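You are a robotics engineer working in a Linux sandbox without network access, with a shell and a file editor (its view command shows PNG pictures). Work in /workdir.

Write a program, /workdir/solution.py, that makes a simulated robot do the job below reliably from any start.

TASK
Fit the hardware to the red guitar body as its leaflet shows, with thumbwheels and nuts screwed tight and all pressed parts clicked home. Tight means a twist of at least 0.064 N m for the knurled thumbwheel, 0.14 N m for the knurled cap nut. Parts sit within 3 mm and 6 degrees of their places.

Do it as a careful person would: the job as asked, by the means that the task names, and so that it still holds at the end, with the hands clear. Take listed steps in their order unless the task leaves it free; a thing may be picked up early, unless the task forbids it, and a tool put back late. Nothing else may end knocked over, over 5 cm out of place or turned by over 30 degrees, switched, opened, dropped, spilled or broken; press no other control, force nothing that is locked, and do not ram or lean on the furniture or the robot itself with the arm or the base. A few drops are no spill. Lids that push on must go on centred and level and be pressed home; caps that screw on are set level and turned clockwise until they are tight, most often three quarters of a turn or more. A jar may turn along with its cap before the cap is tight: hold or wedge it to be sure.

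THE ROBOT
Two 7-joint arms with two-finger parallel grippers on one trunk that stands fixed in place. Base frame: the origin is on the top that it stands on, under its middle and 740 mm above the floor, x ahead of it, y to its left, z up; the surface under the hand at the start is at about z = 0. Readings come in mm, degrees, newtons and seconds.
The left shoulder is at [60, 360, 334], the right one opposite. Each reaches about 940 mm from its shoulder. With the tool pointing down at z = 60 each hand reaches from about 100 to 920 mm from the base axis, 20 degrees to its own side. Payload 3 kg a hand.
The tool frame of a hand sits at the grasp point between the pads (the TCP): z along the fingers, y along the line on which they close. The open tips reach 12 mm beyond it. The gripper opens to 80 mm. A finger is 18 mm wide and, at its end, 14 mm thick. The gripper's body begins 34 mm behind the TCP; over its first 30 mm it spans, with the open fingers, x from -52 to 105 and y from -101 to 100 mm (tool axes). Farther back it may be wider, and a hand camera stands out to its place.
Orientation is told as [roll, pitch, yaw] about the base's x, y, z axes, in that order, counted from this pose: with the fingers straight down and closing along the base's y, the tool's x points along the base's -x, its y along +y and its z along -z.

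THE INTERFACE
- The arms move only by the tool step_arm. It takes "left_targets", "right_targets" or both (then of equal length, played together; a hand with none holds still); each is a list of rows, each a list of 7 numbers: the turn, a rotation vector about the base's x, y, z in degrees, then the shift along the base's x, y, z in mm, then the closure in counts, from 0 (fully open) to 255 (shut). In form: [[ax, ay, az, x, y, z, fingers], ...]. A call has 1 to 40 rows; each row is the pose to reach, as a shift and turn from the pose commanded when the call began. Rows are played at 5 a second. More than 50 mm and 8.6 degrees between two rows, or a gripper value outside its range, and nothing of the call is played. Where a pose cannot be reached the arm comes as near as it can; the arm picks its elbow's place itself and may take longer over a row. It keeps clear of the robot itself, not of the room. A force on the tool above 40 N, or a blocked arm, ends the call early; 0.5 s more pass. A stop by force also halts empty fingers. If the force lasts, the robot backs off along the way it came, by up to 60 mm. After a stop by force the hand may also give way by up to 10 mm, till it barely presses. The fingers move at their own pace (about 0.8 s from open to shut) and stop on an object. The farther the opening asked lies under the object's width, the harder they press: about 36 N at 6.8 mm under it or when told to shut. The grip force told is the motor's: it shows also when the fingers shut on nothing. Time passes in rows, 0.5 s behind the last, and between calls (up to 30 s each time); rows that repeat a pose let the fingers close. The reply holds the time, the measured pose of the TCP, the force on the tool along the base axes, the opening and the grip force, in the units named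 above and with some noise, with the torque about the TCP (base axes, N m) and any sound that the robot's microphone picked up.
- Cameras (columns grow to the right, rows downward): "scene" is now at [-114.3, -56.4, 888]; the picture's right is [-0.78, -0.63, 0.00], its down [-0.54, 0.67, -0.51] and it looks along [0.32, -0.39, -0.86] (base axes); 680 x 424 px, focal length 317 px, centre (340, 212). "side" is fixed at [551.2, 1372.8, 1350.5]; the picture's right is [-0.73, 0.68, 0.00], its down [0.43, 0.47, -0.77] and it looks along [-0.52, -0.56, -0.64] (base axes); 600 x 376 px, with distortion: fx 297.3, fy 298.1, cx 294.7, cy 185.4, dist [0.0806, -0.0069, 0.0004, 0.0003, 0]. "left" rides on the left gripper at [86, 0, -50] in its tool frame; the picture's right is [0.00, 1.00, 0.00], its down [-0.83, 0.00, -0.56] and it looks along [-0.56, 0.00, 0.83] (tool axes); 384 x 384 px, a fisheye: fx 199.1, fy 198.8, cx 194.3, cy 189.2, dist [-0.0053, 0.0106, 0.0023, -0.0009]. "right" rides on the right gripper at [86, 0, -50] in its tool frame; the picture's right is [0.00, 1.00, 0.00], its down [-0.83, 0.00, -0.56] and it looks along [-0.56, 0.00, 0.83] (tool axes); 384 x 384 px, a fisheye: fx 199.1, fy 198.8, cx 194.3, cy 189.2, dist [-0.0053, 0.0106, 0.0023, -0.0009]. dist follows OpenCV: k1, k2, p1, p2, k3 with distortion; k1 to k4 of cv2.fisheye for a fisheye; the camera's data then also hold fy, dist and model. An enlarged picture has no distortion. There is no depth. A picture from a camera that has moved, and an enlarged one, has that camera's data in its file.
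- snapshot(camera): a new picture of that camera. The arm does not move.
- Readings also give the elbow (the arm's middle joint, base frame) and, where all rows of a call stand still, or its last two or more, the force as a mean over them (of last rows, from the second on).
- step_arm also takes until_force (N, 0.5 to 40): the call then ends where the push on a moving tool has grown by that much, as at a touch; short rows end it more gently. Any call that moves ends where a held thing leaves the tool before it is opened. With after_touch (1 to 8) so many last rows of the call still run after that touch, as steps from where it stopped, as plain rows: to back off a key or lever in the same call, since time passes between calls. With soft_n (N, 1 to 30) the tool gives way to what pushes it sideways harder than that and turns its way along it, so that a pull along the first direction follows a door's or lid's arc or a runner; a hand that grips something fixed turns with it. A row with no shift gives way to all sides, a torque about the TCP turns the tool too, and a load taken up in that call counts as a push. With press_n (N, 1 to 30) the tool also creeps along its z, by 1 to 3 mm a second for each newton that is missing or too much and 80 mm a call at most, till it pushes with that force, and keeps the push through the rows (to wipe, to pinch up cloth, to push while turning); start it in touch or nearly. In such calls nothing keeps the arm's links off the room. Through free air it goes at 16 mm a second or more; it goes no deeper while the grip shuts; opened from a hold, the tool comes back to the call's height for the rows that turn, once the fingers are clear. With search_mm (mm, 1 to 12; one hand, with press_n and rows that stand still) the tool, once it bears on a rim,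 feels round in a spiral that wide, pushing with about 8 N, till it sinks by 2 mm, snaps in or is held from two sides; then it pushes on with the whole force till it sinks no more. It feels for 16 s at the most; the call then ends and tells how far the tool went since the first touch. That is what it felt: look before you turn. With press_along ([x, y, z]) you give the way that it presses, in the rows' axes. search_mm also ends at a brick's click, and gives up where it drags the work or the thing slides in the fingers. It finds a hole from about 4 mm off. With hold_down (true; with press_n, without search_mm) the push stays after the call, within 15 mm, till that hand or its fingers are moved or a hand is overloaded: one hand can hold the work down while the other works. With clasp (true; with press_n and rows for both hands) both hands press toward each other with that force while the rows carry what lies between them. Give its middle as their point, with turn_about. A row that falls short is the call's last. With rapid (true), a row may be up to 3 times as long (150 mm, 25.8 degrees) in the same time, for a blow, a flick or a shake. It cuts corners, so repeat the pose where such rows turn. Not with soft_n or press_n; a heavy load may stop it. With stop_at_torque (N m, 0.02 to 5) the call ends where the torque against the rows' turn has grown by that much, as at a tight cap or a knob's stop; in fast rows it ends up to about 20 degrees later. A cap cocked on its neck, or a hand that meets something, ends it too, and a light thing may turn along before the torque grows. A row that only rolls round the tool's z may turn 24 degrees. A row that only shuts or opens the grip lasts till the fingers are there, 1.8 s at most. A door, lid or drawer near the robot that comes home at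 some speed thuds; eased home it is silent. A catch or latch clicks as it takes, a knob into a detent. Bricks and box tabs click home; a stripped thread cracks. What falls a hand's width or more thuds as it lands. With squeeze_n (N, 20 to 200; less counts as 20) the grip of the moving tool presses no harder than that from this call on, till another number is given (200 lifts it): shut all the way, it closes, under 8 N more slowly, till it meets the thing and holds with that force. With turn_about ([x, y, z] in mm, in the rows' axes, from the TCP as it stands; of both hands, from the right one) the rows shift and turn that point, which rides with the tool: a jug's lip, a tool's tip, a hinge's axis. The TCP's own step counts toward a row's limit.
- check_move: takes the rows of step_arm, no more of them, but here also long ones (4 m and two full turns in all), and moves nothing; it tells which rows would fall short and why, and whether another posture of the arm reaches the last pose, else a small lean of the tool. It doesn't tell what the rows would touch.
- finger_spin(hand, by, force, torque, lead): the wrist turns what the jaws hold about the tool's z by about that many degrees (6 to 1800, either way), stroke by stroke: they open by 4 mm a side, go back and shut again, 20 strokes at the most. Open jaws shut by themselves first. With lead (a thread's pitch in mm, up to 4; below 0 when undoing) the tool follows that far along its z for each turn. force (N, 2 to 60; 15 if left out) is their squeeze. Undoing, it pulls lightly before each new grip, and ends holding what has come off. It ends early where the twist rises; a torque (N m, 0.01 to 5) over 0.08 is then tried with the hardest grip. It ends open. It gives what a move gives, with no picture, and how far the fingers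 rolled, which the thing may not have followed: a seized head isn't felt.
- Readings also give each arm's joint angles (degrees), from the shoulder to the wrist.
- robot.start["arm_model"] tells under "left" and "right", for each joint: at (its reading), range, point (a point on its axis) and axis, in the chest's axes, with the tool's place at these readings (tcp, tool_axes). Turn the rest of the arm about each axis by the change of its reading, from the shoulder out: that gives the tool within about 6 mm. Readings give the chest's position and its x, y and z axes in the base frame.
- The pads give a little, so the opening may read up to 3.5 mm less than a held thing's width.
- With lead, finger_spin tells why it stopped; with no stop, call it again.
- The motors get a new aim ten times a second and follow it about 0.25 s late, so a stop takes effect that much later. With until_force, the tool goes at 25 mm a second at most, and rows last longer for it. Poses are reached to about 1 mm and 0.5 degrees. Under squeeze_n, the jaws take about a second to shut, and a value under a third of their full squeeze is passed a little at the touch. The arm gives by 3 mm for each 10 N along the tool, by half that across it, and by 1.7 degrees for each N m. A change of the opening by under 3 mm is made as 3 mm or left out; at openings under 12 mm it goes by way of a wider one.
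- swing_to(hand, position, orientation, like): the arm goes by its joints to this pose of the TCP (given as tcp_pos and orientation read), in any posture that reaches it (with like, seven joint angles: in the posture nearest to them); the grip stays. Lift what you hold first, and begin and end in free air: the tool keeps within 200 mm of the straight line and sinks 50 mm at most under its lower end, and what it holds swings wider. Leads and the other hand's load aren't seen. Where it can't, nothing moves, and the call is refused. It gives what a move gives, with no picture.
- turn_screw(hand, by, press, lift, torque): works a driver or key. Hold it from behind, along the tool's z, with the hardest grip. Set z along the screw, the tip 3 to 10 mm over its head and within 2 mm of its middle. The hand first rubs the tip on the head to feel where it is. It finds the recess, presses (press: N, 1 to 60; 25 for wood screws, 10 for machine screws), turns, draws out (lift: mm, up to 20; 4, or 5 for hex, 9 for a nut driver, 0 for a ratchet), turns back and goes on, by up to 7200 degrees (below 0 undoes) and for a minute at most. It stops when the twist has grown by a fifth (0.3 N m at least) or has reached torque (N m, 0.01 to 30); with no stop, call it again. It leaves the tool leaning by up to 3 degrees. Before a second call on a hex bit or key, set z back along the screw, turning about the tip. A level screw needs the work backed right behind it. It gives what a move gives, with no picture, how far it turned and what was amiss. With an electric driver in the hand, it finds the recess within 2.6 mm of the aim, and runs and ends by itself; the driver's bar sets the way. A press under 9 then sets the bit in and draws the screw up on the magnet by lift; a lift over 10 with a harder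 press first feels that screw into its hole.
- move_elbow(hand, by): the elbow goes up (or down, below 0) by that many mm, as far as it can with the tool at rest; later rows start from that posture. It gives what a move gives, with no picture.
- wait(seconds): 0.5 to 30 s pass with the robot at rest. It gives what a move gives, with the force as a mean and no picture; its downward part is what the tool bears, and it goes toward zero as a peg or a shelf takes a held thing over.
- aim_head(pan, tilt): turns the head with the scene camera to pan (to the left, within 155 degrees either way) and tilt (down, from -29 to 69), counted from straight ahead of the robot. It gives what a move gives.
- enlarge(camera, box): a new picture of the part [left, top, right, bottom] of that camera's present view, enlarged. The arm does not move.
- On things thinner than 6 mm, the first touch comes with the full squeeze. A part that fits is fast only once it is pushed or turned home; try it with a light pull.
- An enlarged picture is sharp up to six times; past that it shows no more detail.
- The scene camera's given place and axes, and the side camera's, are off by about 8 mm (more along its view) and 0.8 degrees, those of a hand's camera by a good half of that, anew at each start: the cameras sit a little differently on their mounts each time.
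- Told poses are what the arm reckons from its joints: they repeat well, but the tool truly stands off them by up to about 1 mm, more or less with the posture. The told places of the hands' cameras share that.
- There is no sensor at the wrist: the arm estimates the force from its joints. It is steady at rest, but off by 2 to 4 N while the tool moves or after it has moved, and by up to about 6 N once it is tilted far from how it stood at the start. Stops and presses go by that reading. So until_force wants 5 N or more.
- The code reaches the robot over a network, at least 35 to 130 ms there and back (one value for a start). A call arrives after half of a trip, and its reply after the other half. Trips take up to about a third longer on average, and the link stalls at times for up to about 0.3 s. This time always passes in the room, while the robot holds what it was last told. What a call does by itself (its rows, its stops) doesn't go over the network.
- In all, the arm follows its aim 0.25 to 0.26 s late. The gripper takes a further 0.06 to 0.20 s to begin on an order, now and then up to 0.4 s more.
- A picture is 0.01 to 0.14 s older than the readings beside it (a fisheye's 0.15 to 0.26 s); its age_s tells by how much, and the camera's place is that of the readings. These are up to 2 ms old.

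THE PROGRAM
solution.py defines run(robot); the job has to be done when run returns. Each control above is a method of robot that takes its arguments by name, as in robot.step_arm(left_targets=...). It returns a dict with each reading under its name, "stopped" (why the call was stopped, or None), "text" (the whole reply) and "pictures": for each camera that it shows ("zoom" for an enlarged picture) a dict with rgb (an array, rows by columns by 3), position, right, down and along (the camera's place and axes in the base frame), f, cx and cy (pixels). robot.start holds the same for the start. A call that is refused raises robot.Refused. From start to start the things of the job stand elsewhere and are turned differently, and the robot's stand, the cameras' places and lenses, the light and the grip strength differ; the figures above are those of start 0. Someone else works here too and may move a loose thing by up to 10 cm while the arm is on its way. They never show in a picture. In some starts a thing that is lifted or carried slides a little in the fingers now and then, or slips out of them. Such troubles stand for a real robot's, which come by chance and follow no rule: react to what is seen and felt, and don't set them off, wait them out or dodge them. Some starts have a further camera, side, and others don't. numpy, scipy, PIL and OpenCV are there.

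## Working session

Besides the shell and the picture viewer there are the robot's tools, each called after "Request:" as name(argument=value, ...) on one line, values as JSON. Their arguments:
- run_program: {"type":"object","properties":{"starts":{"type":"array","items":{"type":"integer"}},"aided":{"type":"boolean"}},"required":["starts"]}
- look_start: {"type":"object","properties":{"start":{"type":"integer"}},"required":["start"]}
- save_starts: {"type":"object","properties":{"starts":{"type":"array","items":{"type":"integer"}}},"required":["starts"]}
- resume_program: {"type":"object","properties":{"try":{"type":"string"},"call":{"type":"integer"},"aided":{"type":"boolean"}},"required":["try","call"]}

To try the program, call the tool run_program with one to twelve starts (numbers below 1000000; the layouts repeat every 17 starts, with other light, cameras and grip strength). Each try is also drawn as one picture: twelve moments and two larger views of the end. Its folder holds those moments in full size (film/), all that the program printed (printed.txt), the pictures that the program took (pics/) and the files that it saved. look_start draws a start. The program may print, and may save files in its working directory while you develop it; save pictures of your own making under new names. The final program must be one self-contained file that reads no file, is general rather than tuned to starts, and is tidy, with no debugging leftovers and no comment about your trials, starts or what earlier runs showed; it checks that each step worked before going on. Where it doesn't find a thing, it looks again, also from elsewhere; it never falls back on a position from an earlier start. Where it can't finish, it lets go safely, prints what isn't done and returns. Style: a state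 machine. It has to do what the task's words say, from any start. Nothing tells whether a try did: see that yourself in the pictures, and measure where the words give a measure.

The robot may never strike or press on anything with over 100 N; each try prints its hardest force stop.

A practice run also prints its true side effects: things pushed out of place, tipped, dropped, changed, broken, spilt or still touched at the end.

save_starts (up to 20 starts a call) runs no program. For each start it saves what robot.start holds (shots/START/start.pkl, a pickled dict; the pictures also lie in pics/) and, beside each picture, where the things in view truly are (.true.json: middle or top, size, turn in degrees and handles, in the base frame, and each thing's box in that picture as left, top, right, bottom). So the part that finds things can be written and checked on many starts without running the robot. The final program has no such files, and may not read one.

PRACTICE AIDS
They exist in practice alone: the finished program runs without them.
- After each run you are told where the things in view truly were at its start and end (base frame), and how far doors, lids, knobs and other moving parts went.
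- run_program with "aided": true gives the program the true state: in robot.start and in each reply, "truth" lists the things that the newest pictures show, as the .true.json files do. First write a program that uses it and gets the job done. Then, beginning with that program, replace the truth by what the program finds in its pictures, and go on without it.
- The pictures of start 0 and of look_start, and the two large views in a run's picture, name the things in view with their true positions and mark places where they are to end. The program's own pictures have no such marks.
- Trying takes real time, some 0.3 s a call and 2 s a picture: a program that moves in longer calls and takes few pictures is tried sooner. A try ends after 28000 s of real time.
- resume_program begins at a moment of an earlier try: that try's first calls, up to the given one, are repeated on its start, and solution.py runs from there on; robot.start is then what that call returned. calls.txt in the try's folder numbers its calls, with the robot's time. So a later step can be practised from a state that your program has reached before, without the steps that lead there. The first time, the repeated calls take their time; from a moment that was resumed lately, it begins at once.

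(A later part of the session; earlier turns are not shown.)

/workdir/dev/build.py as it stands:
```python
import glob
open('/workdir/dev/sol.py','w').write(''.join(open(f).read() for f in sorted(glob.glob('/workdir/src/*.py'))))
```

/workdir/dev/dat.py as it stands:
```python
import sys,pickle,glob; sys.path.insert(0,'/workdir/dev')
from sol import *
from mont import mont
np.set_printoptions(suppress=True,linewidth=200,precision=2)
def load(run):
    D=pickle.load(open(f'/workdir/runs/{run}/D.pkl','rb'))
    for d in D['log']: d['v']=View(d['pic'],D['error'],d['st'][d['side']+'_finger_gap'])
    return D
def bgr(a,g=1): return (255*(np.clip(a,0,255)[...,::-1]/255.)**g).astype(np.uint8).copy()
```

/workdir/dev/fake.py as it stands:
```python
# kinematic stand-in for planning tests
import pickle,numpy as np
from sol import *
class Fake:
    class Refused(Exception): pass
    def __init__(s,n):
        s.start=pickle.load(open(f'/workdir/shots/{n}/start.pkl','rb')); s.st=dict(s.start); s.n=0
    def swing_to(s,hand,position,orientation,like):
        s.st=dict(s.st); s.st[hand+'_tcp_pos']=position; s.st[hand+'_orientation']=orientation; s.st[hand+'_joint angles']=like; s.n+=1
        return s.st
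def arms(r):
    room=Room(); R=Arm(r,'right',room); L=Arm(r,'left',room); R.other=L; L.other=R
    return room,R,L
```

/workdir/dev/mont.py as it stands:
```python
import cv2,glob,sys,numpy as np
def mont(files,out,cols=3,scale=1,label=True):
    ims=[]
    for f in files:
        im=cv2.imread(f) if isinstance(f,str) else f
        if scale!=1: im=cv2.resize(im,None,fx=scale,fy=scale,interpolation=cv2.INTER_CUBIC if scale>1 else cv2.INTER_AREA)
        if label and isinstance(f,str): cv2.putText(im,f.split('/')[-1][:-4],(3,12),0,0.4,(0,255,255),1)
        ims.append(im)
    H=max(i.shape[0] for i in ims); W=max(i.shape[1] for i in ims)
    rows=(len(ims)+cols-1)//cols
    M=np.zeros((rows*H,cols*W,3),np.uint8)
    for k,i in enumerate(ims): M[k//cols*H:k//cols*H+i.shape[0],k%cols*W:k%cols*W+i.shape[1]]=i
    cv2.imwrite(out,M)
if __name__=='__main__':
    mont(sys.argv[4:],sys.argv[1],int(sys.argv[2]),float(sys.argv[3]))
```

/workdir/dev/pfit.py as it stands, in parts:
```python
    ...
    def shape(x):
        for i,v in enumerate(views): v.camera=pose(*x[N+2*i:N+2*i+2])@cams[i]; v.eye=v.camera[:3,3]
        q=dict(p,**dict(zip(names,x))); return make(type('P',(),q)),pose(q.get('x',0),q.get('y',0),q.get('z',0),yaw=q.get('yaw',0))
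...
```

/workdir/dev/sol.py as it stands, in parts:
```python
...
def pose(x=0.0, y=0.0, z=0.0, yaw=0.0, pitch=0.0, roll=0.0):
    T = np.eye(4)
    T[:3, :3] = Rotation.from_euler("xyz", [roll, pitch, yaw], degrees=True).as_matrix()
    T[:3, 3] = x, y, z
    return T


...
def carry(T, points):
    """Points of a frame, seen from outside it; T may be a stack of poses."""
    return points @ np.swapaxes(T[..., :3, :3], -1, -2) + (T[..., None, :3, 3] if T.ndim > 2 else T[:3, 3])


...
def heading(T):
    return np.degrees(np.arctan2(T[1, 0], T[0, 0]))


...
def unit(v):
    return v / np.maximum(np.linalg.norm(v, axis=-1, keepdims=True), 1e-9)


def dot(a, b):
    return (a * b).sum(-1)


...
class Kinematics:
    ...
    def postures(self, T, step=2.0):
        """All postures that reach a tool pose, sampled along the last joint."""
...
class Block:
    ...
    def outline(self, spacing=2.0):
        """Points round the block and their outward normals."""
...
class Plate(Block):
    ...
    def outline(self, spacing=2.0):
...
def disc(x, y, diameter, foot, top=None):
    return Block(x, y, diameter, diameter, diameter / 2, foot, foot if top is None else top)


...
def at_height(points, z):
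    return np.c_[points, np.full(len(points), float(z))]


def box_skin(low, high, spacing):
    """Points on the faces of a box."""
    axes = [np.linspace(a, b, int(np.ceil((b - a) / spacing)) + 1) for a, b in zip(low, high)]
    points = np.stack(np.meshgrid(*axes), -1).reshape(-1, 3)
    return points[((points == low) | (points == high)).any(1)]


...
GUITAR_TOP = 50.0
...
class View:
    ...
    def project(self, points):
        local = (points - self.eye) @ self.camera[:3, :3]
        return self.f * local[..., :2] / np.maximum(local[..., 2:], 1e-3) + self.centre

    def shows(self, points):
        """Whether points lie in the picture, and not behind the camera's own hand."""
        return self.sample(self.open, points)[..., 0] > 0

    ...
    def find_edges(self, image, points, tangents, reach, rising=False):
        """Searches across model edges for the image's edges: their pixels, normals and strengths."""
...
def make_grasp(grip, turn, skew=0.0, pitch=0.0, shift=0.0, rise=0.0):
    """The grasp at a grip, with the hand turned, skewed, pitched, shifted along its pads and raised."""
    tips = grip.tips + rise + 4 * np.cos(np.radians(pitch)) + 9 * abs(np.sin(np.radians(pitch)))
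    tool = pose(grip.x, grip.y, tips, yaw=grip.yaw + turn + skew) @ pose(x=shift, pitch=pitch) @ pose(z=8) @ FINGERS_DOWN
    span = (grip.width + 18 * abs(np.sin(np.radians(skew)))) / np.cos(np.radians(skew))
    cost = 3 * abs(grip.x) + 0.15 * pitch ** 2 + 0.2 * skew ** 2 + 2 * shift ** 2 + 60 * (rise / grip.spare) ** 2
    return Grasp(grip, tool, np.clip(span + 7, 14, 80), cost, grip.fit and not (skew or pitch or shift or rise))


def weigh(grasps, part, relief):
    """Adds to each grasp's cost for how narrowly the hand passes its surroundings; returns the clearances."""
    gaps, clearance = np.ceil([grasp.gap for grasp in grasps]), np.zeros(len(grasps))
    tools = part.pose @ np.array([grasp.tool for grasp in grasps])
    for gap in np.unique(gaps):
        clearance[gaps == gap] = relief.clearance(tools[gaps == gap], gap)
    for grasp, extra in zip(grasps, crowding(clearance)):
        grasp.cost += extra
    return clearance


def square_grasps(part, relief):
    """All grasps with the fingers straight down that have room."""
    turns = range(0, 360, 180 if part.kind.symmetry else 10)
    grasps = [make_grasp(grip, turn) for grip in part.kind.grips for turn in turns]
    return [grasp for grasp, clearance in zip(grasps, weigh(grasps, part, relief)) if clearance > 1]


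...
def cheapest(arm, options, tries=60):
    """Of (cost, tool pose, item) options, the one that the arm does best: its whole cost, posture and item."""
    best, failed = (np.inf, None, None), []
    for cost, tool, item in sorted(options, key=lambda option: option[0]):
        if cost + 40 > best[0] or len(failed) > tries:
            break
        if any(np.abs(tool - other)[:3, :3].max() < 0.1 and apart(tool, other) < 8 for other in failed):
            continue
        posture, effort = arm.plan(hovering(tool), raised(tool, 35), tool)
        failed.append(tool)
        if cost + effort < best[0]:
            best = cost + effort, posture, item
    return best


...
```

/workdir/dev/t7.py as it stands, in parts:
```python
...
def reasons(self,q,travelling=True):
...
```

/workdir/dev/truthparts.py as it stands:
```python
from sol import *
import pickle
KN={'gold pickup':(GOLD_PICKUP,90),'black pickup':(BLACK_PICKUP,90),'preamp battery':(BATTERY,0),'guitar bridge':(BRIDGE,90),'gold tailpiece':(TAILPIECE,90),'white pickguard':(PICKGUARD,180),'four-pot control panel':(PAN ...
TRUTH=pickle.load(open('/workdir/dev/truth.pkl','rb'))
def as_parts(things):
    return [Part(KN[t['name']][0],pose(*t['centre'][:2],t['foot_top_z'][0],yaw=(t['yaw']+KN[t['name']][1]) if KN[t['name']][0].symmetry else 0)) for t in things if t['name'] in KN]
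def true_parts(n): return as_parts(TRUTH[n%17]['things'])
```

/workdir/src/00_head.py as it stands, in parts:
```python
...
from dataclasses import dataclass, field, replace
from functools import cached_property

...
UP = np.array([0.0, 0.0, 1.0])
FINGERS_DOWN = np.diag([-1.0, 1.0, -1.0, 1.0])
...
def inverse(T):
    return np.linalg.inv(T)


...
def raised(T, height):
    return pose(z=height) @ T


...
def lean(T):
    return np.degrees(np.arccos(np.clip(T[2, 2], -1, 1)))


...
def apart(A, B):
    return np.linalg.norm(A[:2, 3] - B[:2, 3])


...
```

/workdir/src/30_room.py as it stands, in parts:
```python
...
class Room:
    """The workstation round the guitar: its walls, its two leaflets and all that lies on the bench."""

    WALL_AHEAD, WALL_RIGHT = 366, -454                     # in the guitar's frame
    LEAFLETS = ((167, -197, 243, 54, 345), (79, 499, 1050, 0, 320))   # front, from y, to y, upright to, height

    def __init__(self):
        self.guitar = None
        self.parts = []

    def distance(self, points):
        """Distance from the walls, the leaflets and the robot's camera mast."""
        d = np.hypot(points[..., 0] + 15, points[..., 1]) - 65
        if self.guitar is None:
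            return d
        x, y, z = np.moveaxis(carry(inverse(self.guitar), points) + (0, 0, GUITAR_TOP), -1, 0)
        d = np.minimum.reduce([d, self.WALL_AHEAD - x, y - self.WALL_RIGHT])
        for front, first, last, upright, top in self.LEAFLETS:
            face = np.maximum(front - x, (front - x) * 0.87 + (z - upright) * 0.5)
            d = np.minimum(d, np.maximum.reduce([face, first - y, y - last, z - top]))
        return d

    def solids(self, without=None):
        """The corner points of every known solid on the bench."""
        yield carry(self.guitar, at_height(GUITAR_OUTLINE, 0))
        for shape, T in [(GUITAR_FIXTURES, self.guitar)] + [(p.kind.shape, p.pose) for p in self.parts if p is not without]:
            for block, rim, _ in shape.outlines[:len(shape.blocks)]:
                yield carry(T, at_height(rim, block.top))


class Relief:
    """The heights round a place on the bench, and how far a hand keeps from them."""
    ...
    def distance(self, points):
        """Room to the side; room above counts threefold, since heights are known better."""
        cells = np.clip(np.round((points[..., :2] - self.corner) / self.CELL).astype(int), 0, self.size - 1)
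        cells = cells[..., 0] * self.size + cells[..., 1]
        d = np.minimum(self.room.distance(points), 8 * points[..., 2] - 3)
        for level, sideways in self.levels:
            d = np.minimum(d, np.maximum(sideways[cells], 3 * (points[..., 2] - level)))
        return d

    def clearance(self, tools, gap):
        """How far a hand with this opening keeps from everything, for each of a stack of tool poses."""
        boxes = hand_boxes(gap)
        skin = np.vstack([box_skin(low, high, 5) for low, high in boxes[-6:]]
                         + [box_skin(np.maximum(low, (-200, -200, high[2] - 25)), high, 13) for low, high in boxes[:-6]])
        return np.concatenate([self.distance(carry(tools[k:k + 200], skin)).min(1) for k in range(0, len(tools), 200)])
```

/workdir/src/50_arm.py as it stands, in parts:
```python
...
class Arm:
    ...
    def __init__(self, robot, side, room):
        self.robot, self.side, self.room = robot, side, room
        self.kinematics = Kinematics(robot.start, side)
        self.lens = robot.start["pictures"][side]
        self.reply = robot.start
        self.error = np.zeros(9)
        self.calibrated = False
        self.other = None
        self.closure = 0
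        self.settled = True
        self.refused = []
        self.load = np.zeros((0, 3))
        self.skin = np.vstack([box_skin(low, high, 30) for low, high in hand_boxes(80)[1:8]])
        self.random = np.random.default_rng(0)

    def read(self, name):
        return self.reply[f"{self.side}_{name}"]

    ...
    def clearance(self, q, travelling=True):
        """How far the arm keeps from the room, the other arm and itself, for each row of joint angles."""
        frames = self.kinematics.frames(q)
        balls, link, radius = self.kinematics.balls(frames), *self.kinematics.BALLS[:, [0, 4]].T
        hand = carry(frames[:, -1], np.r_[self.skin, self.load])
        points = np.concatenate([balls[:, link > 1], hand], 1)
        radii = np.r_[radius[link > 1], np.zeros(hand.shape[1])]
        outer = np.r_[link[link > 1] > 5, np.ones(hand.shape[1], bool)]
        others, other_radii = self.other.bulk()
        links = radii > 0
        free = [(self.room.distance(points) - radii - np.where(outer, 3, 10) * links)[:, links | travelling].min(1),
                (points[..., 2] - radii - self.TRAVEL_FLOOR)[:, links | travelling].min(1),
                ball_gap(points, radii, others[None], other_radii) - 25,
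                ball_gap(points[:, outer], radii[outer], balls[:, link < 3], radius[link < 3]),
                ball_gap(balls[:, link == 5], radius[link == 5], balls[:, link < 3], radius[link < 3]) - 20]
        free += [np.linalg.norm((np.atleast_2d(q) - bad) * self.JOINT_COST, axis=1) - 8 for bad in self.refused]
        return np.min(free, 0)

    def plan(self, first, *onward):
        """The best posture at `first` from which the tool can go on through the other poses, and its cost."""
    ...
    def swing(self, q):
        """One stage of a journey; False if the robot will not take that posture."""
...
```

View /tmp/m.png

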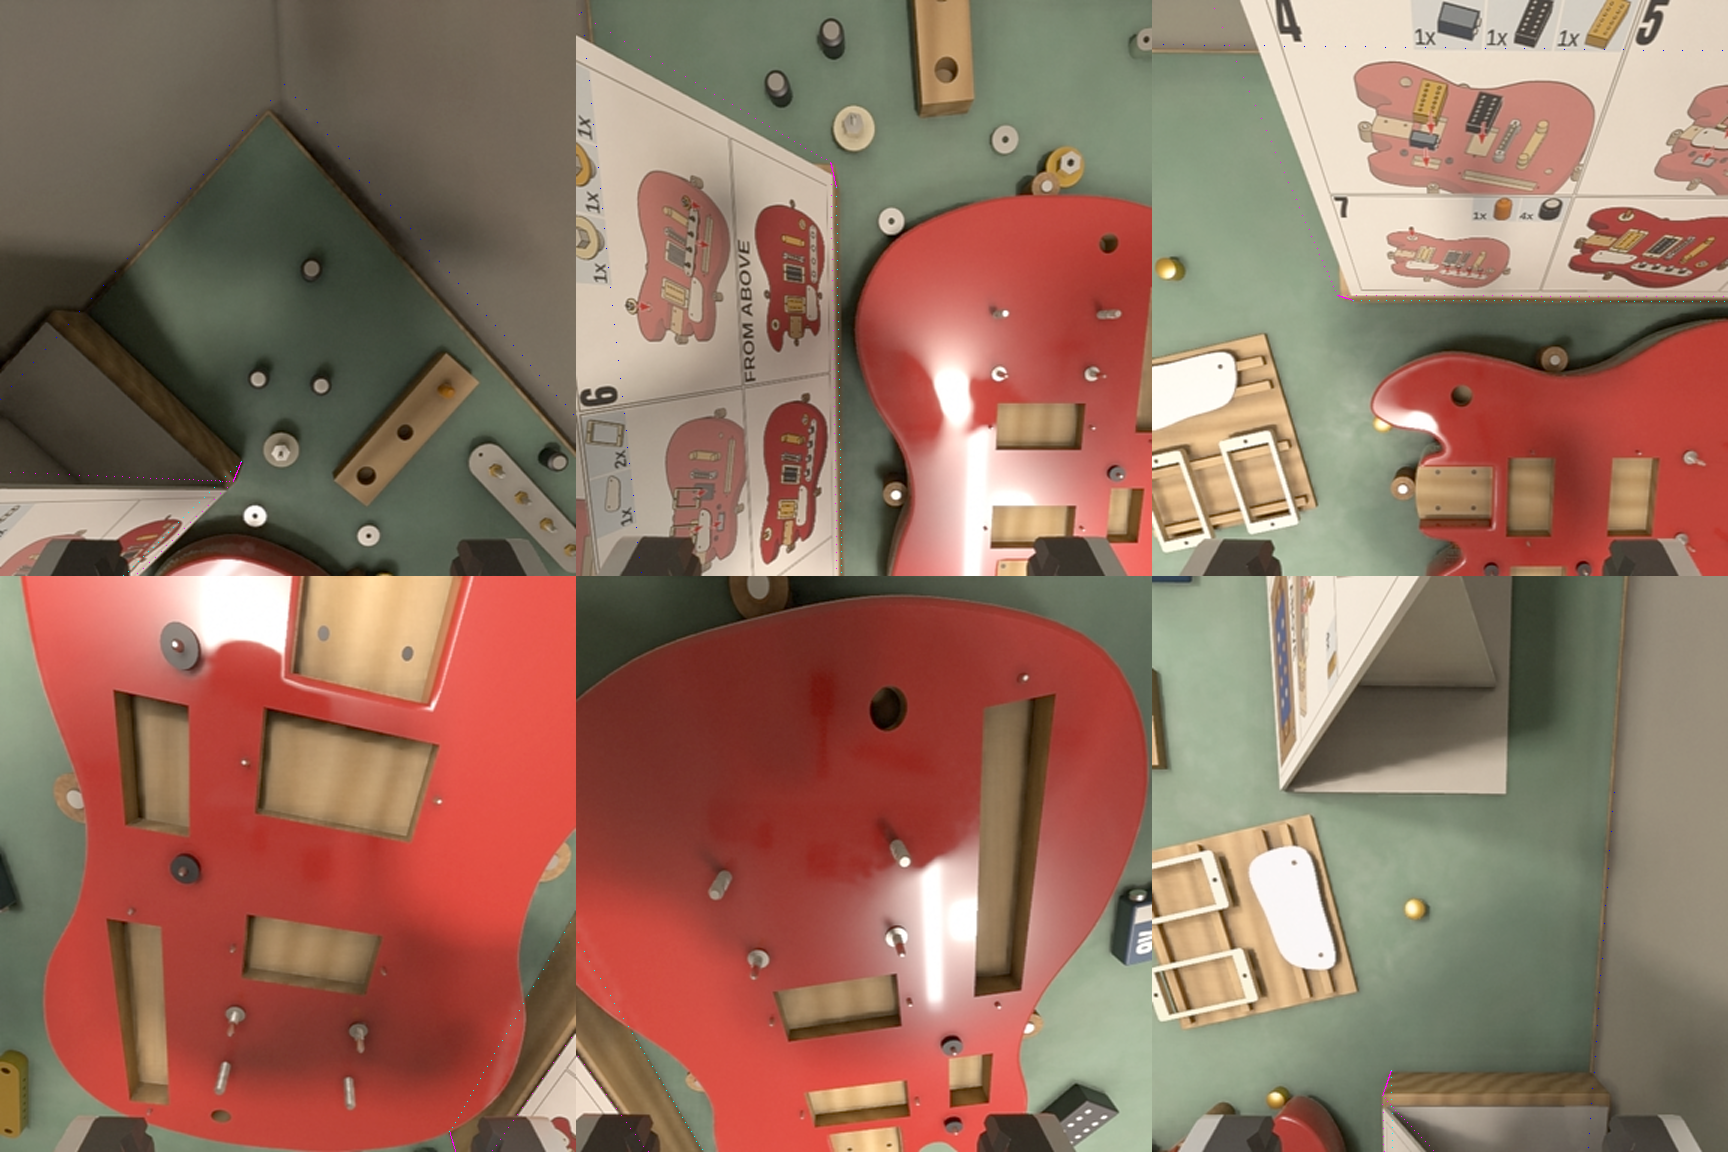

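```bash
cd /workdir && cat > dev/t8.py <<'E'
import sys; sys.path.insert(0,'/workdir/dev')
from dat import *
# fit straight edges of the leaflet (guitar frame, z from bench)
for run in ('013_start3','013_start0','013_start2','014_start7','014_start10'):
    D=load(run); G=D['G']@pose(z=-50); V=[d['v'] for d in D['log'] if d['tag'] in('survey',)]
    def edges(p):
        x0,y1,y2,k,yaw,z0=p; T=G@pose(x0,0,z0,yaw=yaw); s=np.linspace(10,280,40)
        out=[(np.c_[k*s,np.full(40,y),s],unit(np.array([k,0,1.]))) for y in (y1,y2)]+[(np.c_[np.zeros(40),np.linspace(y1+20,y2-20,40),np.zeros(40)],np.array([0,1.,0]))]
        return np.vstack([carry(T,P) for P,t in out]),np.vstack([np.tile(T[:3,:3]@t,(40,1)) for P,t in out])
    p=np.array([170,-197,243,.575,0,56.]); p0=p.copy()
    for reach in (12,8,5,3,2):
        P,t=edges(p); obs=[]
        for v in V:
            ok=v.shows(P)&(((P-v.eye)@v.camera[:3,2])>60)
            if ok.sum()<5: continue
            px,n,g=v.find_edges(v.tones,P[ok],t[ok],reach); obs.append((v,ok,px,n,g>.35))
        r=least_squares(lambda p:np.r_[np.concatenate([(dot(v.project(edges(p)[0][ok])-px,n))[g] for v,ok,px,n,g in obs]),(p-p0)/(10,10,10,.1,3,3)],p,loss='cauchy',f_scale=reach/3); p=r.x
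    print(run,p,np.median(abs(r.fun)),len(r.fun))
E
python3 dev/t8.py
```

```text
013_start3 [ 165.63 -188.22  232.51    0.58   -0.13   55.27] 0.1734496870072133 186
013_start0 [ 164.51 -189.08  231.93    0.61   -0.03   56.23] 0.2588765606457726 196
013_start2 [ 165.47 -188.52  232.9     0.6    -0.05   56.15] 0.3290284102777227 163
014_start7 [ 166.14 -188.72  232.94    0.58   -0.04   55.35] 0.20324129350419506 164
014_start10 [ 164.23 -198.09  233.79    0.58    0.26   54.44] 0.1338371754256002 131
```

```bash
cd /workdir && python3 - <<'E'
import re
s=open('src/30_room.py').read()
a=s.index('    LEAFLETS ='); b=s.index('    def solids')
s=s[:a]+'''    LEAFLETS = ((165, -189, 233, 55, 345), (79, 499, 1050, 0, 320))   # front, from y, to y, foot, top

    def __init__(self):
        self.guitar = None
        self.parts = []
        self.arm_feet = []

    def distance(self, points):
        """Distance from the walls, the leaflets on their stands and the robot's camera mast."""
        d = np.hypot(points[..., 0] + 15, points[..., 1]) - 65
        if self.guitar is None:
            return d
        x, y, z = np.moveaxis(carry(inverse(self.guitar), points) + (0, 0, GUITAR_TOP), -1, 0)
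        d = np.minimum(d, np.minimum(self.WALL_AHEAD - x, y - self.WALL_RIGHT))
        for front, first, last, foot, top in self.LEAFLETS:
            before, beside = (front - x) * 0.866 + (z - foot) * 0.5, np.maximum(first - y, y - last)
            sheet = np.maximum(np.maximum(before, np.maximum(foot - z, z - top)), beside + np.clip(-before - 12, 0, 60))
            d = np.minimum(d, np.minimum(sheet, np.maximum(np.maximum(front - x, beside - 9), z - foot - 3)))
        return d

'''+s[b:]
s=s.replace('''        d = np.minimum(self.room.distance(points), 8 * points[..., 2] - 3)
''','''        d = np.minimum(self.room.distance(points), 8 * points[..., 2] - 3)
        for x, y in self.room.arm_feet:
            d = np.minimum(d, np.hypot(points[..., 0] - x, points[..., 1] - y) - 78)
''')
s=s.replace('''high, 13) for low, high in boxes[:-6]])
''','''high, 13) for low, high in boxes[:-6]]
                         + [at_height(disc(0, 0, 110, 0).outline(15)[0], z) for z in (-110, -160, -210)])
''')
open('src/30_room.py','w').write(s)
s=open('src/50_arm.py').read()
s=s.replace('''        self.lens = robot''','''        self.foot = self.kinematics.shoulder[:2, 3]
        room.arm_feet.append(self.foot)
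        self.lens = robot''')
s=s.replace('''(points[..., 2] - radii - self.TRAVEL_FLOOR)[:, links | travelling].min(1),''','''(points[..., 2] - radii - self.TRAVEL_FLOOR)[:, ~outer | travelling].min(1),''')
open('src/50_arm.py','w').write(s)
E
cat > src/60_grasp.py <<'E'


# ---------------------------------------------------------------------------------- choosing grasps

HOVER = 140      # the height of the TCP at which journeys begin and end


@dataclass
class Grasp:
    """A way to take a part, or with `push` a way to nudge it: the tool's pose in the part's frame, and its opening.

    Only a `square` grasp serves to fit the part. The arm and its posture are filled in once it is chosen.
    """
    grip: Grip
    tool: np.ndarray
    gap: float
    cost: float
    square: bool = False
    push: np.ndarray = None
    arm: Arm = None
    posture: np.ndarray = None


def way_in(arm, tool):
    """The poses from the end of a journey down to the tool's pose. Near the arm's foot they come from farther out."""
    outward = tool[:2, 3] - arm.foot
    shift = unit(outward) * max(0, 220 - np.linalg.norm(outward))
    return [pose(*shift, max(HOVER - tool[2, 3], 45)) @ tool, raised(tool, max(85 - tool[2, 3], 30)), tool]


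def crowding(clearance):
    return np.where(clearance > 0.5, 8, 60) * np.maximum(0, 6 - clearance) ** 2


def make_grasp(grip, turn, skew=0.0, pitch=0.0, shift=0.0, rise=0.0):
    """The grasp at a grip, with the hand turned, skewed, pitched, shifted along its pads and raised."""
    tips = grip.tips + rise * grip.spare + 4 * np.cos(np.radians(pitch)) + 9 * abs(np.sin(np.radians(pitch)))
    tool = pose(grip.x, grip.y, tips, yaw=grip.yaw + turn + skew) @ pose(x=shift, pitch=pitch) @ pose(z=8) @ FINGERS_DOWN
    span = (grip.width + 18 * abs(np.sin(np.radians(skew)))) / np.cos(np.radians(skew))
    cost = 3 * abs(grip.x) + 0.15 * pitch ** 2 + 0.2 * skew ** 2 + 2 * shift ** 2 + 60 * rise ** 2
    return Grasp(grip, tool, np.clip(span + 7, 14, 80), cost, grip.fit and not (skew or pitch or shift or rise))


def make_nudge(part, bearing, length, face, skew, pitch, roll, rise):
    """A push with the shut fingertips, which meet the part with one of their four faces."""
    way = pose(yaw=bearing)[:3, 0]
    tool = pose(yaw=bearing + 90 * round(face) + skew, pitch=pitch, roll=roll) @ FINGERS_DOWN
    fingers = carry(tool, box_skin(np.array((-9, -14.5, -2)), np.array((9, 14.5, 12)), 30))
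    rim = part.kind.shape.outlines[0][1]
    tool[:3, 3] = ((rim @ way[:2]).min() - (fingers @ way).max() - 3) * way + (1.5 + rise - fingers[:, 2].min()) * UP
    cost = 0.1 * (pitch ** 2 + roll ** 2) + 0.25 * skew ** 2 + 10 * rise + length
    return Grasp(None, tool, 0, cost, push=(length + 3) * way)


def weigh(grasps, part, relief):
    """Adds to each grasp's cost for how narrowly the hand passes its surroundings; returns the clearances."""
    gaps, clearance = np.ceil([grasp.gap for grasp in grasps]), np.zeros(len(grasps))
    tools = part.pose @ np.array([grasp.tool for grasp in grasps])
    for gap in np.unique(gaps):
        clearance[gaps == gap] = relief.clearance(tools[gaps == gap], gap)
    for grasp, extra in zip(grasps, crowding(clearance)):
        grasp.cost += extra
    return clearance


def square_grasps(part, relief):
    """All grasps with the fingers straight down that have room."""
    turns = range(0, 360, 180 if part.kind.symmetry else 10)
    grasps = [make_grasp(grip, turn) for grip in part.kind.grips for turn in turns]
    return [grasp for grasp, clearance in zip(grasps, weigh(grasps, part, relief)) if clearance > 1]


def breed(first, spread, make, rate, random):
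    """Draws values about the first ones, then again and again about the best so far; returns what had room."""
    means, made, drawn, clearances = first, [], [], []
    for narrowing in (1, 0.3, 0.12, 0.05):
        values = means + narrowing * spread * random.normal(size=means.shape)
        batch = [make(*row) for row in values]
        clearances += list(rate(batch))
        made, drawn = made + batch, drawn + list(values)
        means = np.array([drawn[k] for k in np.argsort([grasp.cost for grasp in made])[:20]] * 15)
    return [grasp for grasp, clearance in zip(made, clearances) if clearance > 0.5]


def slanted_grasps(part, relief, random):
    """Grasps for a tight place."""
    kind = part.kind

    def make(index, turn, *rest):
        return make_grasp(kind.grips[int(index)], turn, *np.clip(rest, (-40, -45, -6, 0), (40, 45, 6, 1)))

    first = np.array([(k % len(kind.grips), 180 * random.integers(2), 0, 0, 0, 0.2) for k in range(900)])
    spread = np.array([0, 180 * (not kind.symmetry), 20 * (kind.radius > 2 * kind.grips[0].width), 20, 4, 0.5])
    return breed(first, spread, make, lambda batch: weigh(batch, part, relief), random)


def nudges(part, relief, random):
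    """Pushes along a free way that end where the part is easier to take."""
    rim, ways = at_height(part.kind.shape.outlines[0][1], 2), {}
    for bearing, length in itertools.product(range(0, 360, 15), (20, 40, 70)):
        steps = [part.pose @ pose(yaw=bearing) @ pose(x=x) @ pose(yaw=-bearing) for x in np.linspace(0, length, 9)]
        free = relief.distance(carry(np.array(steps), rim)).min(1)
        if free[1:].min() > min(free[0] - 0.5, 3):
            grasps = [make_grasp(grip, turn) for grip in part.kind.grips
                      for turn in range(0, 180, 180 if part.kind.symmetry else 20)]
            ways[bearing, length] = min(crowding(weigh(grasps, replace(part, pose=steps[-1]), relief).max() - 3), 400)

    def make(bearing, length, face, *rest):
        nudge = make_nudge(part, bearing, length, face, *np.clip(rest, (-25, -35, -25, 0), (25, 35, 25, lift)))
        nudge.cost += ways[bearing, length]
        return nudge

    def rate(batch):
        tools = [[part.pose @ pose(*share * nudge.push) @ nudge.tool for nudge in batch] for share in (0, 0.33, 0.67, 1)]
        clearance = np.min([relief.clearance(np.array(stage), 0) for stage in tools], 0)
        for nudge, extra in zip(batch, crowding(clearance)):
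            nudge.cost += extra
        return clearance

    lift = max(0, part.kind.shape.blocks[0].top - 6)
    first = np.array([(*way, random.integers(4), 0, 0, 0, 0) for way in ways for _ in range(900 // len(ways))])
    return breed(first, np.array([0, 0, 0, 15, 15, 12, 0.6 * lift]), make, rate, random) if ways else []


def cheapest(arm, options, tries=120):
    """Of (cost, tool pose, item) options, the one that the arm does best: its whole cost, posture and item."""
    best, tried = (np.inf, None, None), []
    for cost, tool, item in sorted(options, key=lambda option: option[0]):
        if cost + 40 > best[0] or len(tried) > tries:
            break
        if any(np.abs(tool - other)[:3, :3].max() < 0.15 and apart(tool, other) < 8 for other in tried):
            continue
        posture, effort = arm.plan(*way_in(arm, tool))
        tried.append(tool)
        if cost + effort < best[0]:
            best = cost + effort, posture, item
    return best


def choose_grasp(arms, room, part, random):
    """The best grasp for fitting the part; failing a good one, a grasp or a nudge that gets it to a better place."""
    relief, best = Relief(room, part.pose[:3, 3], part), None
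    square = square_grasps(part, relief)
    slanted, pushes = (cache(partial(draw, part, relief, random)) for draw in (slanted_grasps, nudges))
    choices = ((0, arms[0], lambda: [grasp for grasp in square if grasp.square]), (250, arms[0], lambda: square),
               (250, arms[0], slanted), (400, arms[1], lambda: square + slanted()),
               (400, arms[0], pushes), (550, arms[1], pushes))
    for surcharge, arm, grasps in choices:
        if best and best.cost < surcharge + 100:
            break
        cost, posture, grasp = cheapest(arm, [(grasp.cost, part.pose @ grasp.tool, grasp) for grasp in grasps()])
        if grasp and (best is None or cost + surcharge < best.cost):
            best = replace(grasp, cost=cost + surcharge, arm=arm, posture=posture, square=not surcharge)
    return best
E
sed -i 's/^from functools import cached_property/from functools import cache, cached_property, partial/' src/00_head.py
cat > dev/t6.py <<'E'
import sys,time; sys.path.insert(0,"/workdir/dev")
from dat import *
from fake import *
from truthparts import *
np.set_printoptions(precision=0)
for n in map(int,sys.argv[1:]):
    if TRUTH[n] is None: continue
    r=Fake(n); room,R,L=arms(r); room.guitar=TRUTH[n]['G']; room.parts=true_parts(n); rng=np.random.default_rng(0); t0=time.time()
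    def put(A,T): q=A.plan(T@FINGERS_DOWN)[0]; A.swing(q)
    put(L,pose(220,660,400,yaw=60)); put(R,pose(330,-400,720)); out=[]
    for p in room.parts:
        g=choose_grasp((R,L),room,p,rng); nm=p.kind.name.split()[-1]; xy='(%d,%d)'%tuple(p.pose[:2,3])
        if g is None: out.append('NONE %s %s'%(nm,xy))
        elif not g.square or g.cost>300: out.append('%s%s %s%s c%d t%d cl%.1f'%(nm,xy,g.arm.side[0],'' if g.square else '-push%d'%np.linalg.norm(g.push) if g.push is not None else '-relay',g.cost,180-lean(g.tool),Relief(room,p.pose[:3,3],p).clearance((p.pose@g.tool)[None],g.gap)[0]))
    print(n,'%.0fs'%(time.time()-t0),'; '.join(out),flush=True)
E
python3 --version; python3 dev/build.py; (python3 dev/t6.py 0 1 2 3 5 6 7 > /tmp/a0.txt 2>&1 & python3 dev/t6.py 8 9 10 11 12 13 14 15 > /tmp/a1.txt 2>&1; wait); cat /tmp/a0.txt /tmp/a1.txt
```

```text
Python 3.13.15
0 10s pickup(143,-46) r-relay c446 t9 cl9.0; battery(189,-374) r-push23 c1079 t7 cl9.0; bridge(194,-528) r-relay c528 t11 cl6.2
1 10s pickup(673,-174) r-push23 c878 t11 cl9.0; battery(281,-281) r-relay c412 t9 cl16.7; bridge(184,-698) r-relay c330 t8 cl5.8; tailpiece(159,-587) r-relay c479 t12 cl5.9; jack(662,-736) r-relay c597 t34 cl4.2; NONE thumbwheel (390,-723)
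2 14s NONE bridge (115,-474); tailpiece(304,-390) r-relay c513 t16 cl5.0; knob(221,-304) l-relay c523 t0 cl14.1; NONE knob (505,-306); switch(115,-248) l-relay c634 t25 cl19.2; jack(256,-444) r-relay c446 t11 cl27.3
3 9s pickup(201,-203) r-relay c482 t10 cl24.4; NONE battery (184,-397); knob(343,-806) r-relay c373 t12 cl6.1; jack(361,-605) r-relay c326 t5 cl4.8; nut(437,-179) r-relay c389 t0 cl3.2; thumbwheel(501,-565) r-push23 c1029 t18 cl6.0
5 6s bridge(213,-434) r-relay c751 t38 cl5.5; knob(255,-477) r-relay c454 t10 cl6.0
6 11s pickup(160,-240) r-push23 c603 t6 cl9.0; pickup(106,-115) r-relay c454 t8 cl58.7; bridge(237,-523) r-relay c483 t8 cl13.0; tailpiece(670,-636) r-relay c643 t2 cl6.3; knob(656,-528) r-push23 c1073 t26 cl9.0
7 12s pickup(166,-208) l-relay c503 t9 cl24.3; bridge(197,-422) r-push23 c1020 t10 cl6.8; knob(327,-582) r-relay c390 t5 cl3.0; knob(463,-575) r-relay c825 t38 cl1.4; switch(678,-762) r-relay c455 t15 cl5.2; nut(509,-165) r-relay c373 t10 cl4.4
8 11s tailpiece(194,-227) r-relay c590 t7 cl11.6; knob(142,-458) r-relay c741 t45 cl5.4; knob(504,-477) r-relay c484 t20 cl3.8; knob(242,-471) r-relay c466 t10 cl20.5; knob(674,-535) r-push23 c1065 t15 cl9.0; switch(524,-266) r-relay c315 t12 cl5.4; jack(661,-666) r-relay c380 t12 cl6.8
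9 6s bridge(279,-632) r-relay c413 t0 cl5.7; knob(147,-542) r-relay c482 t7 cl26.1; knob(541,-637) r-relay c338 t8 cl5.5; knob(511,-587) r-relay c362 t8 cl5.1; thumbwheel(231,-310) l-relay c514 t0 cl6.3
10 14s pickup(112,189) r-relay c464 t21 cl32.7; NONE battery (425,-86); bridge(189,-396) r-push43 c1063 t9 cl9.0; tailpiece(210,-244) r-relay c585 t7 cl8.4; knob(579,-536) r-relay c317 t8 cl6.2; knob(250,-474) r-relay c433 t9 cl9.9; knob(514,-461) r-push23 c999 t16 cl13.2; thumbwheel(122,-551) r-relay c482 t9 cl9.0
11 14s pickup(159,250) r-relay c505 t28 cl41.8; bridge(187,-94) r-relay c458 t5 cl11.5; tailpiece(100,-187) r-relay c568 t4 cl13.0; panel(312,-403) r-relay c388 t18 cl24.5; knob(526,-262) r-push23 c1027 t18 cl8.8; NONE knob (514,-52); knob(230,-483) r-relay c540 t15 cl22.1
12 14s battery(66,230) l-relay c959 t45 cl27.1; bridge(146,-237) l-relay c645 t8 cl7.1; NONE knob (517,62); knob(328,-282) r-relay c572 t5 cl4.2; knob(582,-324) r-relay c341 t14 cl6.0; switch(207,-337) l-relay c542 t9 cl29.0
13 7s bridge(142,-544) r-relay c540 t9 cl8.5; knob(614,-730) r-relay c386 t9 cl5.7
14 11s pickup(165,-236) l-relay c535 t19 cl15.3; bridge(158,-463) r-push23 c827 t6 cl8.7; tailpiece(117,-577) r-relay c422 t8 cl18.4; NONE knob (522,-382); knob(666,-782) r-relay c478 t26 cl5.5
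15 13s pickup(165,-194) r-relay c483 t8 cl12.7; battery(194,-324) r-push23 c1107 t9 cl11.3; tailpiece(61,-586) r-relay c470 t9 cl13.0; knob(665,-804) r-relay c673 t44 cl6.4; knob(270,-570) r c368 t0 cl1.4; knob(502,-563) r-relay c916 t44 cl1.5; jack(694,-738) r-relay c429 t7 cl5.8; nut(504,-177) r-relay c472 t10 cl3.6; thumbwheel(403,-812) r-relay c398 t17 cl5.5
```

```bash
cd /workdir && cat > dev/t9.py <<'E'
import sys,time; sys.path.insert(0,"/workdir/dev")
from t7 import *
def scan(n,xy,gi,skews=(0,)):
    r=Fake(n); room,R,L=arms(r); room.guitar=TRUTH[n]['G']; room.parts=true_parts(n)
    def put(A,T): q=A.plan(T@FINGERS_DOWN)[0]; A.swing(q)
    put(L,pose(220,660,400,yaw=60)); put(R,pose(330,-400,720))
    p=min(room.parts,key=lambda p:np.linalg.norm(p.pose[:2,3]-xy)); rel=Relief(room,p.pose[:3,3],p); print(p.kind.name,p.pose[:2,3],heading(p.pose))
    for skew in skews:
      for turn in (0,180):
        for pitch in (-40,-30,-20,-10,10,20,30,40):
            g=make_grasp(p.kind.grips[gi],turn,skew,pitch,0,.8); T=p.pose@g.tool; cl=rel.clearance(T[None],g.gap)[0]
            if cl<-10: continue
            out=[]
            for k,W in enumerate(way_in(R,T)):
                Q=R.kinematics.postures(W,3)
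                if len(Q): f=reasons(R,Q,k==0); f[:,1]=np.where(k==0,f[:,1],99); j=f.min(1).argmax(); out.append((f[j,[0,3,4]].round().tolist()))
                else: out.append(None)
            print(skew,turn,pitch,'cl %.1f'%cl,out,Q[j] if len(Q) else '',R.plan(*way_in(R,T))[1])
scan(3,(184,-397),5)
scan(2,(115,-474),4,(0,)); scan(2,(115,-474),3,(-35,35))
E
python3 dev/t9.py
```

```text
battery [ 184. -397.] -84.0
0 180 -10 cl 5.4 [None, [150.0, 16.0, 58.0], [156.0, 3.0, 49.0]] [  2.  18.  11. 171. 123.  -2.  64.] inf
bridge [ 115. -474.] -120.00000000000001
bridge [ 115. -474.] -120.00000000000001
```

```bash
cd /workdir && python3 - <<'E'
s=open('src/60_grasp.py').read()
a=s.index('def way_in'); b=s.index('def crowding')
s=s[:a]+'''def way_in(tool):
    """The poses from the end of a journey straight down to the tool's pose."""
    return [raised(tool, max(HOVER - tool[2, 3], 45)), raised(tool, 35), tool]


'''+s[b:]
s=s.replace('way_in(arm, tool)','way_in(tool)')
open('src/60_grasp.py','w').write(s)
s=open('src/30_room.py').read()
s=s.replace("points[..., 1] - y) - 78)","points[..., 1] - y) - np.clip(90 - points[..., 2] / 5, 62, 78))")
open('src/30_room.py','w').write(s)
E
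sed -i 's/way_in(R,T)/way_in(T)/g' dev/t9.py; sed -i 's/^scan(3.*//; s/^scan(2.*/scan(2,(115,-474),3,(0,20,-20))/' dev/t9.py; python3 dev/build.py; python3 dev/t9.py;  (python3 dev/t6.py 0 1 2 3 5 6 7 > /tmp/a0.txt 2>&1 & python3 dev/t6.py 8 9 10 11 12 13 14 15 > /tmp/a1.txt 2>&1; wait); cat /tmp/a0.txt /tmp/a1.txt | tr ';' '\n' | grep -E "NONE|push|c[6-9][0-9][0-9]|^[0-9]+ " | tr '\n' ';'
```

```text
bridge [ 115. -474.] -120.00000000000001
0 0 -10 cl -8.5 [None, None, [-27.0, -29.0, 48.0]] [  3.  23. -38. 172. 161.  11. -74.] inf
0 0 10 cl 9.3 [[-68.0, 27.0, 60.0], [-52.0, 10.0, 9.0], [-72.0, -2.0, 49.0]] [-89.  16.  29. 172. 119.   1. -59.] inf
0 180 -10 cl -5.3 [[-68.0, 27.0, 60.0], [-45.0, 10.0, -34.0], [-53.0, -2.0, -10.0]] [-119.   19.    9.  172. -118.    1.  -53.] inf
0 180 10 cl -8.5 [None, None, [-27.0, -29.0, 48.0]] [  3.  23. -38. 172. 161.  11. 106.] inf
20 180 10 cl -4.1 [None, None, None]  inf
0 10s pickup(143,-46) r-relay c446 t9 cl9.0; battery(189,-374) r-push42 c1006 t8 cl11.0;1 10s pickup(673,-174) r-push23 c878 t11 cl9.0; NONE thumbwheel (390,-723);2 12s NONE bridge (115,-474); NONE knob (505,-306); switch(115,-248) l-relay c638 t26 cl30.7;3 8s pickup(201,-203) r-relay c443 t9 cl22.9; battery(184,-397) r-push23 c1083 t7 cl8.4; thumbwheel(501,-565) r-push23 c1029 t18 cl6.0;5 5s bridge(213,-434) r-relay c759 t32 cl4.6;6 10s pickup(160,-240) r-push23 c608 t6 cl9.0; tailpiece(670,-636) r-relay c643 t2 cl6.3; knob(656,-528) r-push23 c1073 t26 cl9.0;7 11s pickup(166,-208) l-relay c503 t8 cl25.2; bridge(197,-422) r-push22 c1013 t6 cl9.0; knob(463,-575) r-relay c825 t38 cl1.4;8 10s tailpiece(194,-227) r-relay c625 t10 cl6.6; knob(142,-458) r-relay c761 t45 cl5.4; knob(674,-535) r-push23 c1065 t15 cl9.0;9 6s bridge(279,-632) r-relay c413 t0 cl5.7;10 14s pickup(112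,189) r-relay c460 t19 cl43.6; NONE battery (425,-86); bridge(189,-396) r-push23 c1039 t5 cl5.5; knob(514,-461) r-push23 c999 t16 cl13.2;11 12s pickup(159,250) r-relay c485 t28 cl47.9; tailpiece(100,-187) r-relay c622 t7 cl13.0; knob(526,-262) r-push23 c1099 t27 cl4.4; NONE knob (514,-52); knob(230,-483) r-push43 c806 t19 cl6.1;12 13s battery(66,230) l-relay c952 t44 cl26.3; bridge(146,-237) l-relay c645 t8 cl7.1; NONE knob (517,62);13 6s bridge(142,-544) r-relay c536 t9 cl8.5;14 10s pickup(165,-236) l-relay c537 t8 cl24.5; bridge(158,-463) r-push43 c849 t12 cl2.0; NONE knob (522,-382);15 11s pickup(165,-194) r-relay c478 t8 cl13.7; battery(194,-324) r-push22 c760 t5 cl9.0; knob(665,-804) r-relay c673 t44 cl6.4; knob(502,-563) r-relay c916 t44 cl1.5;
```

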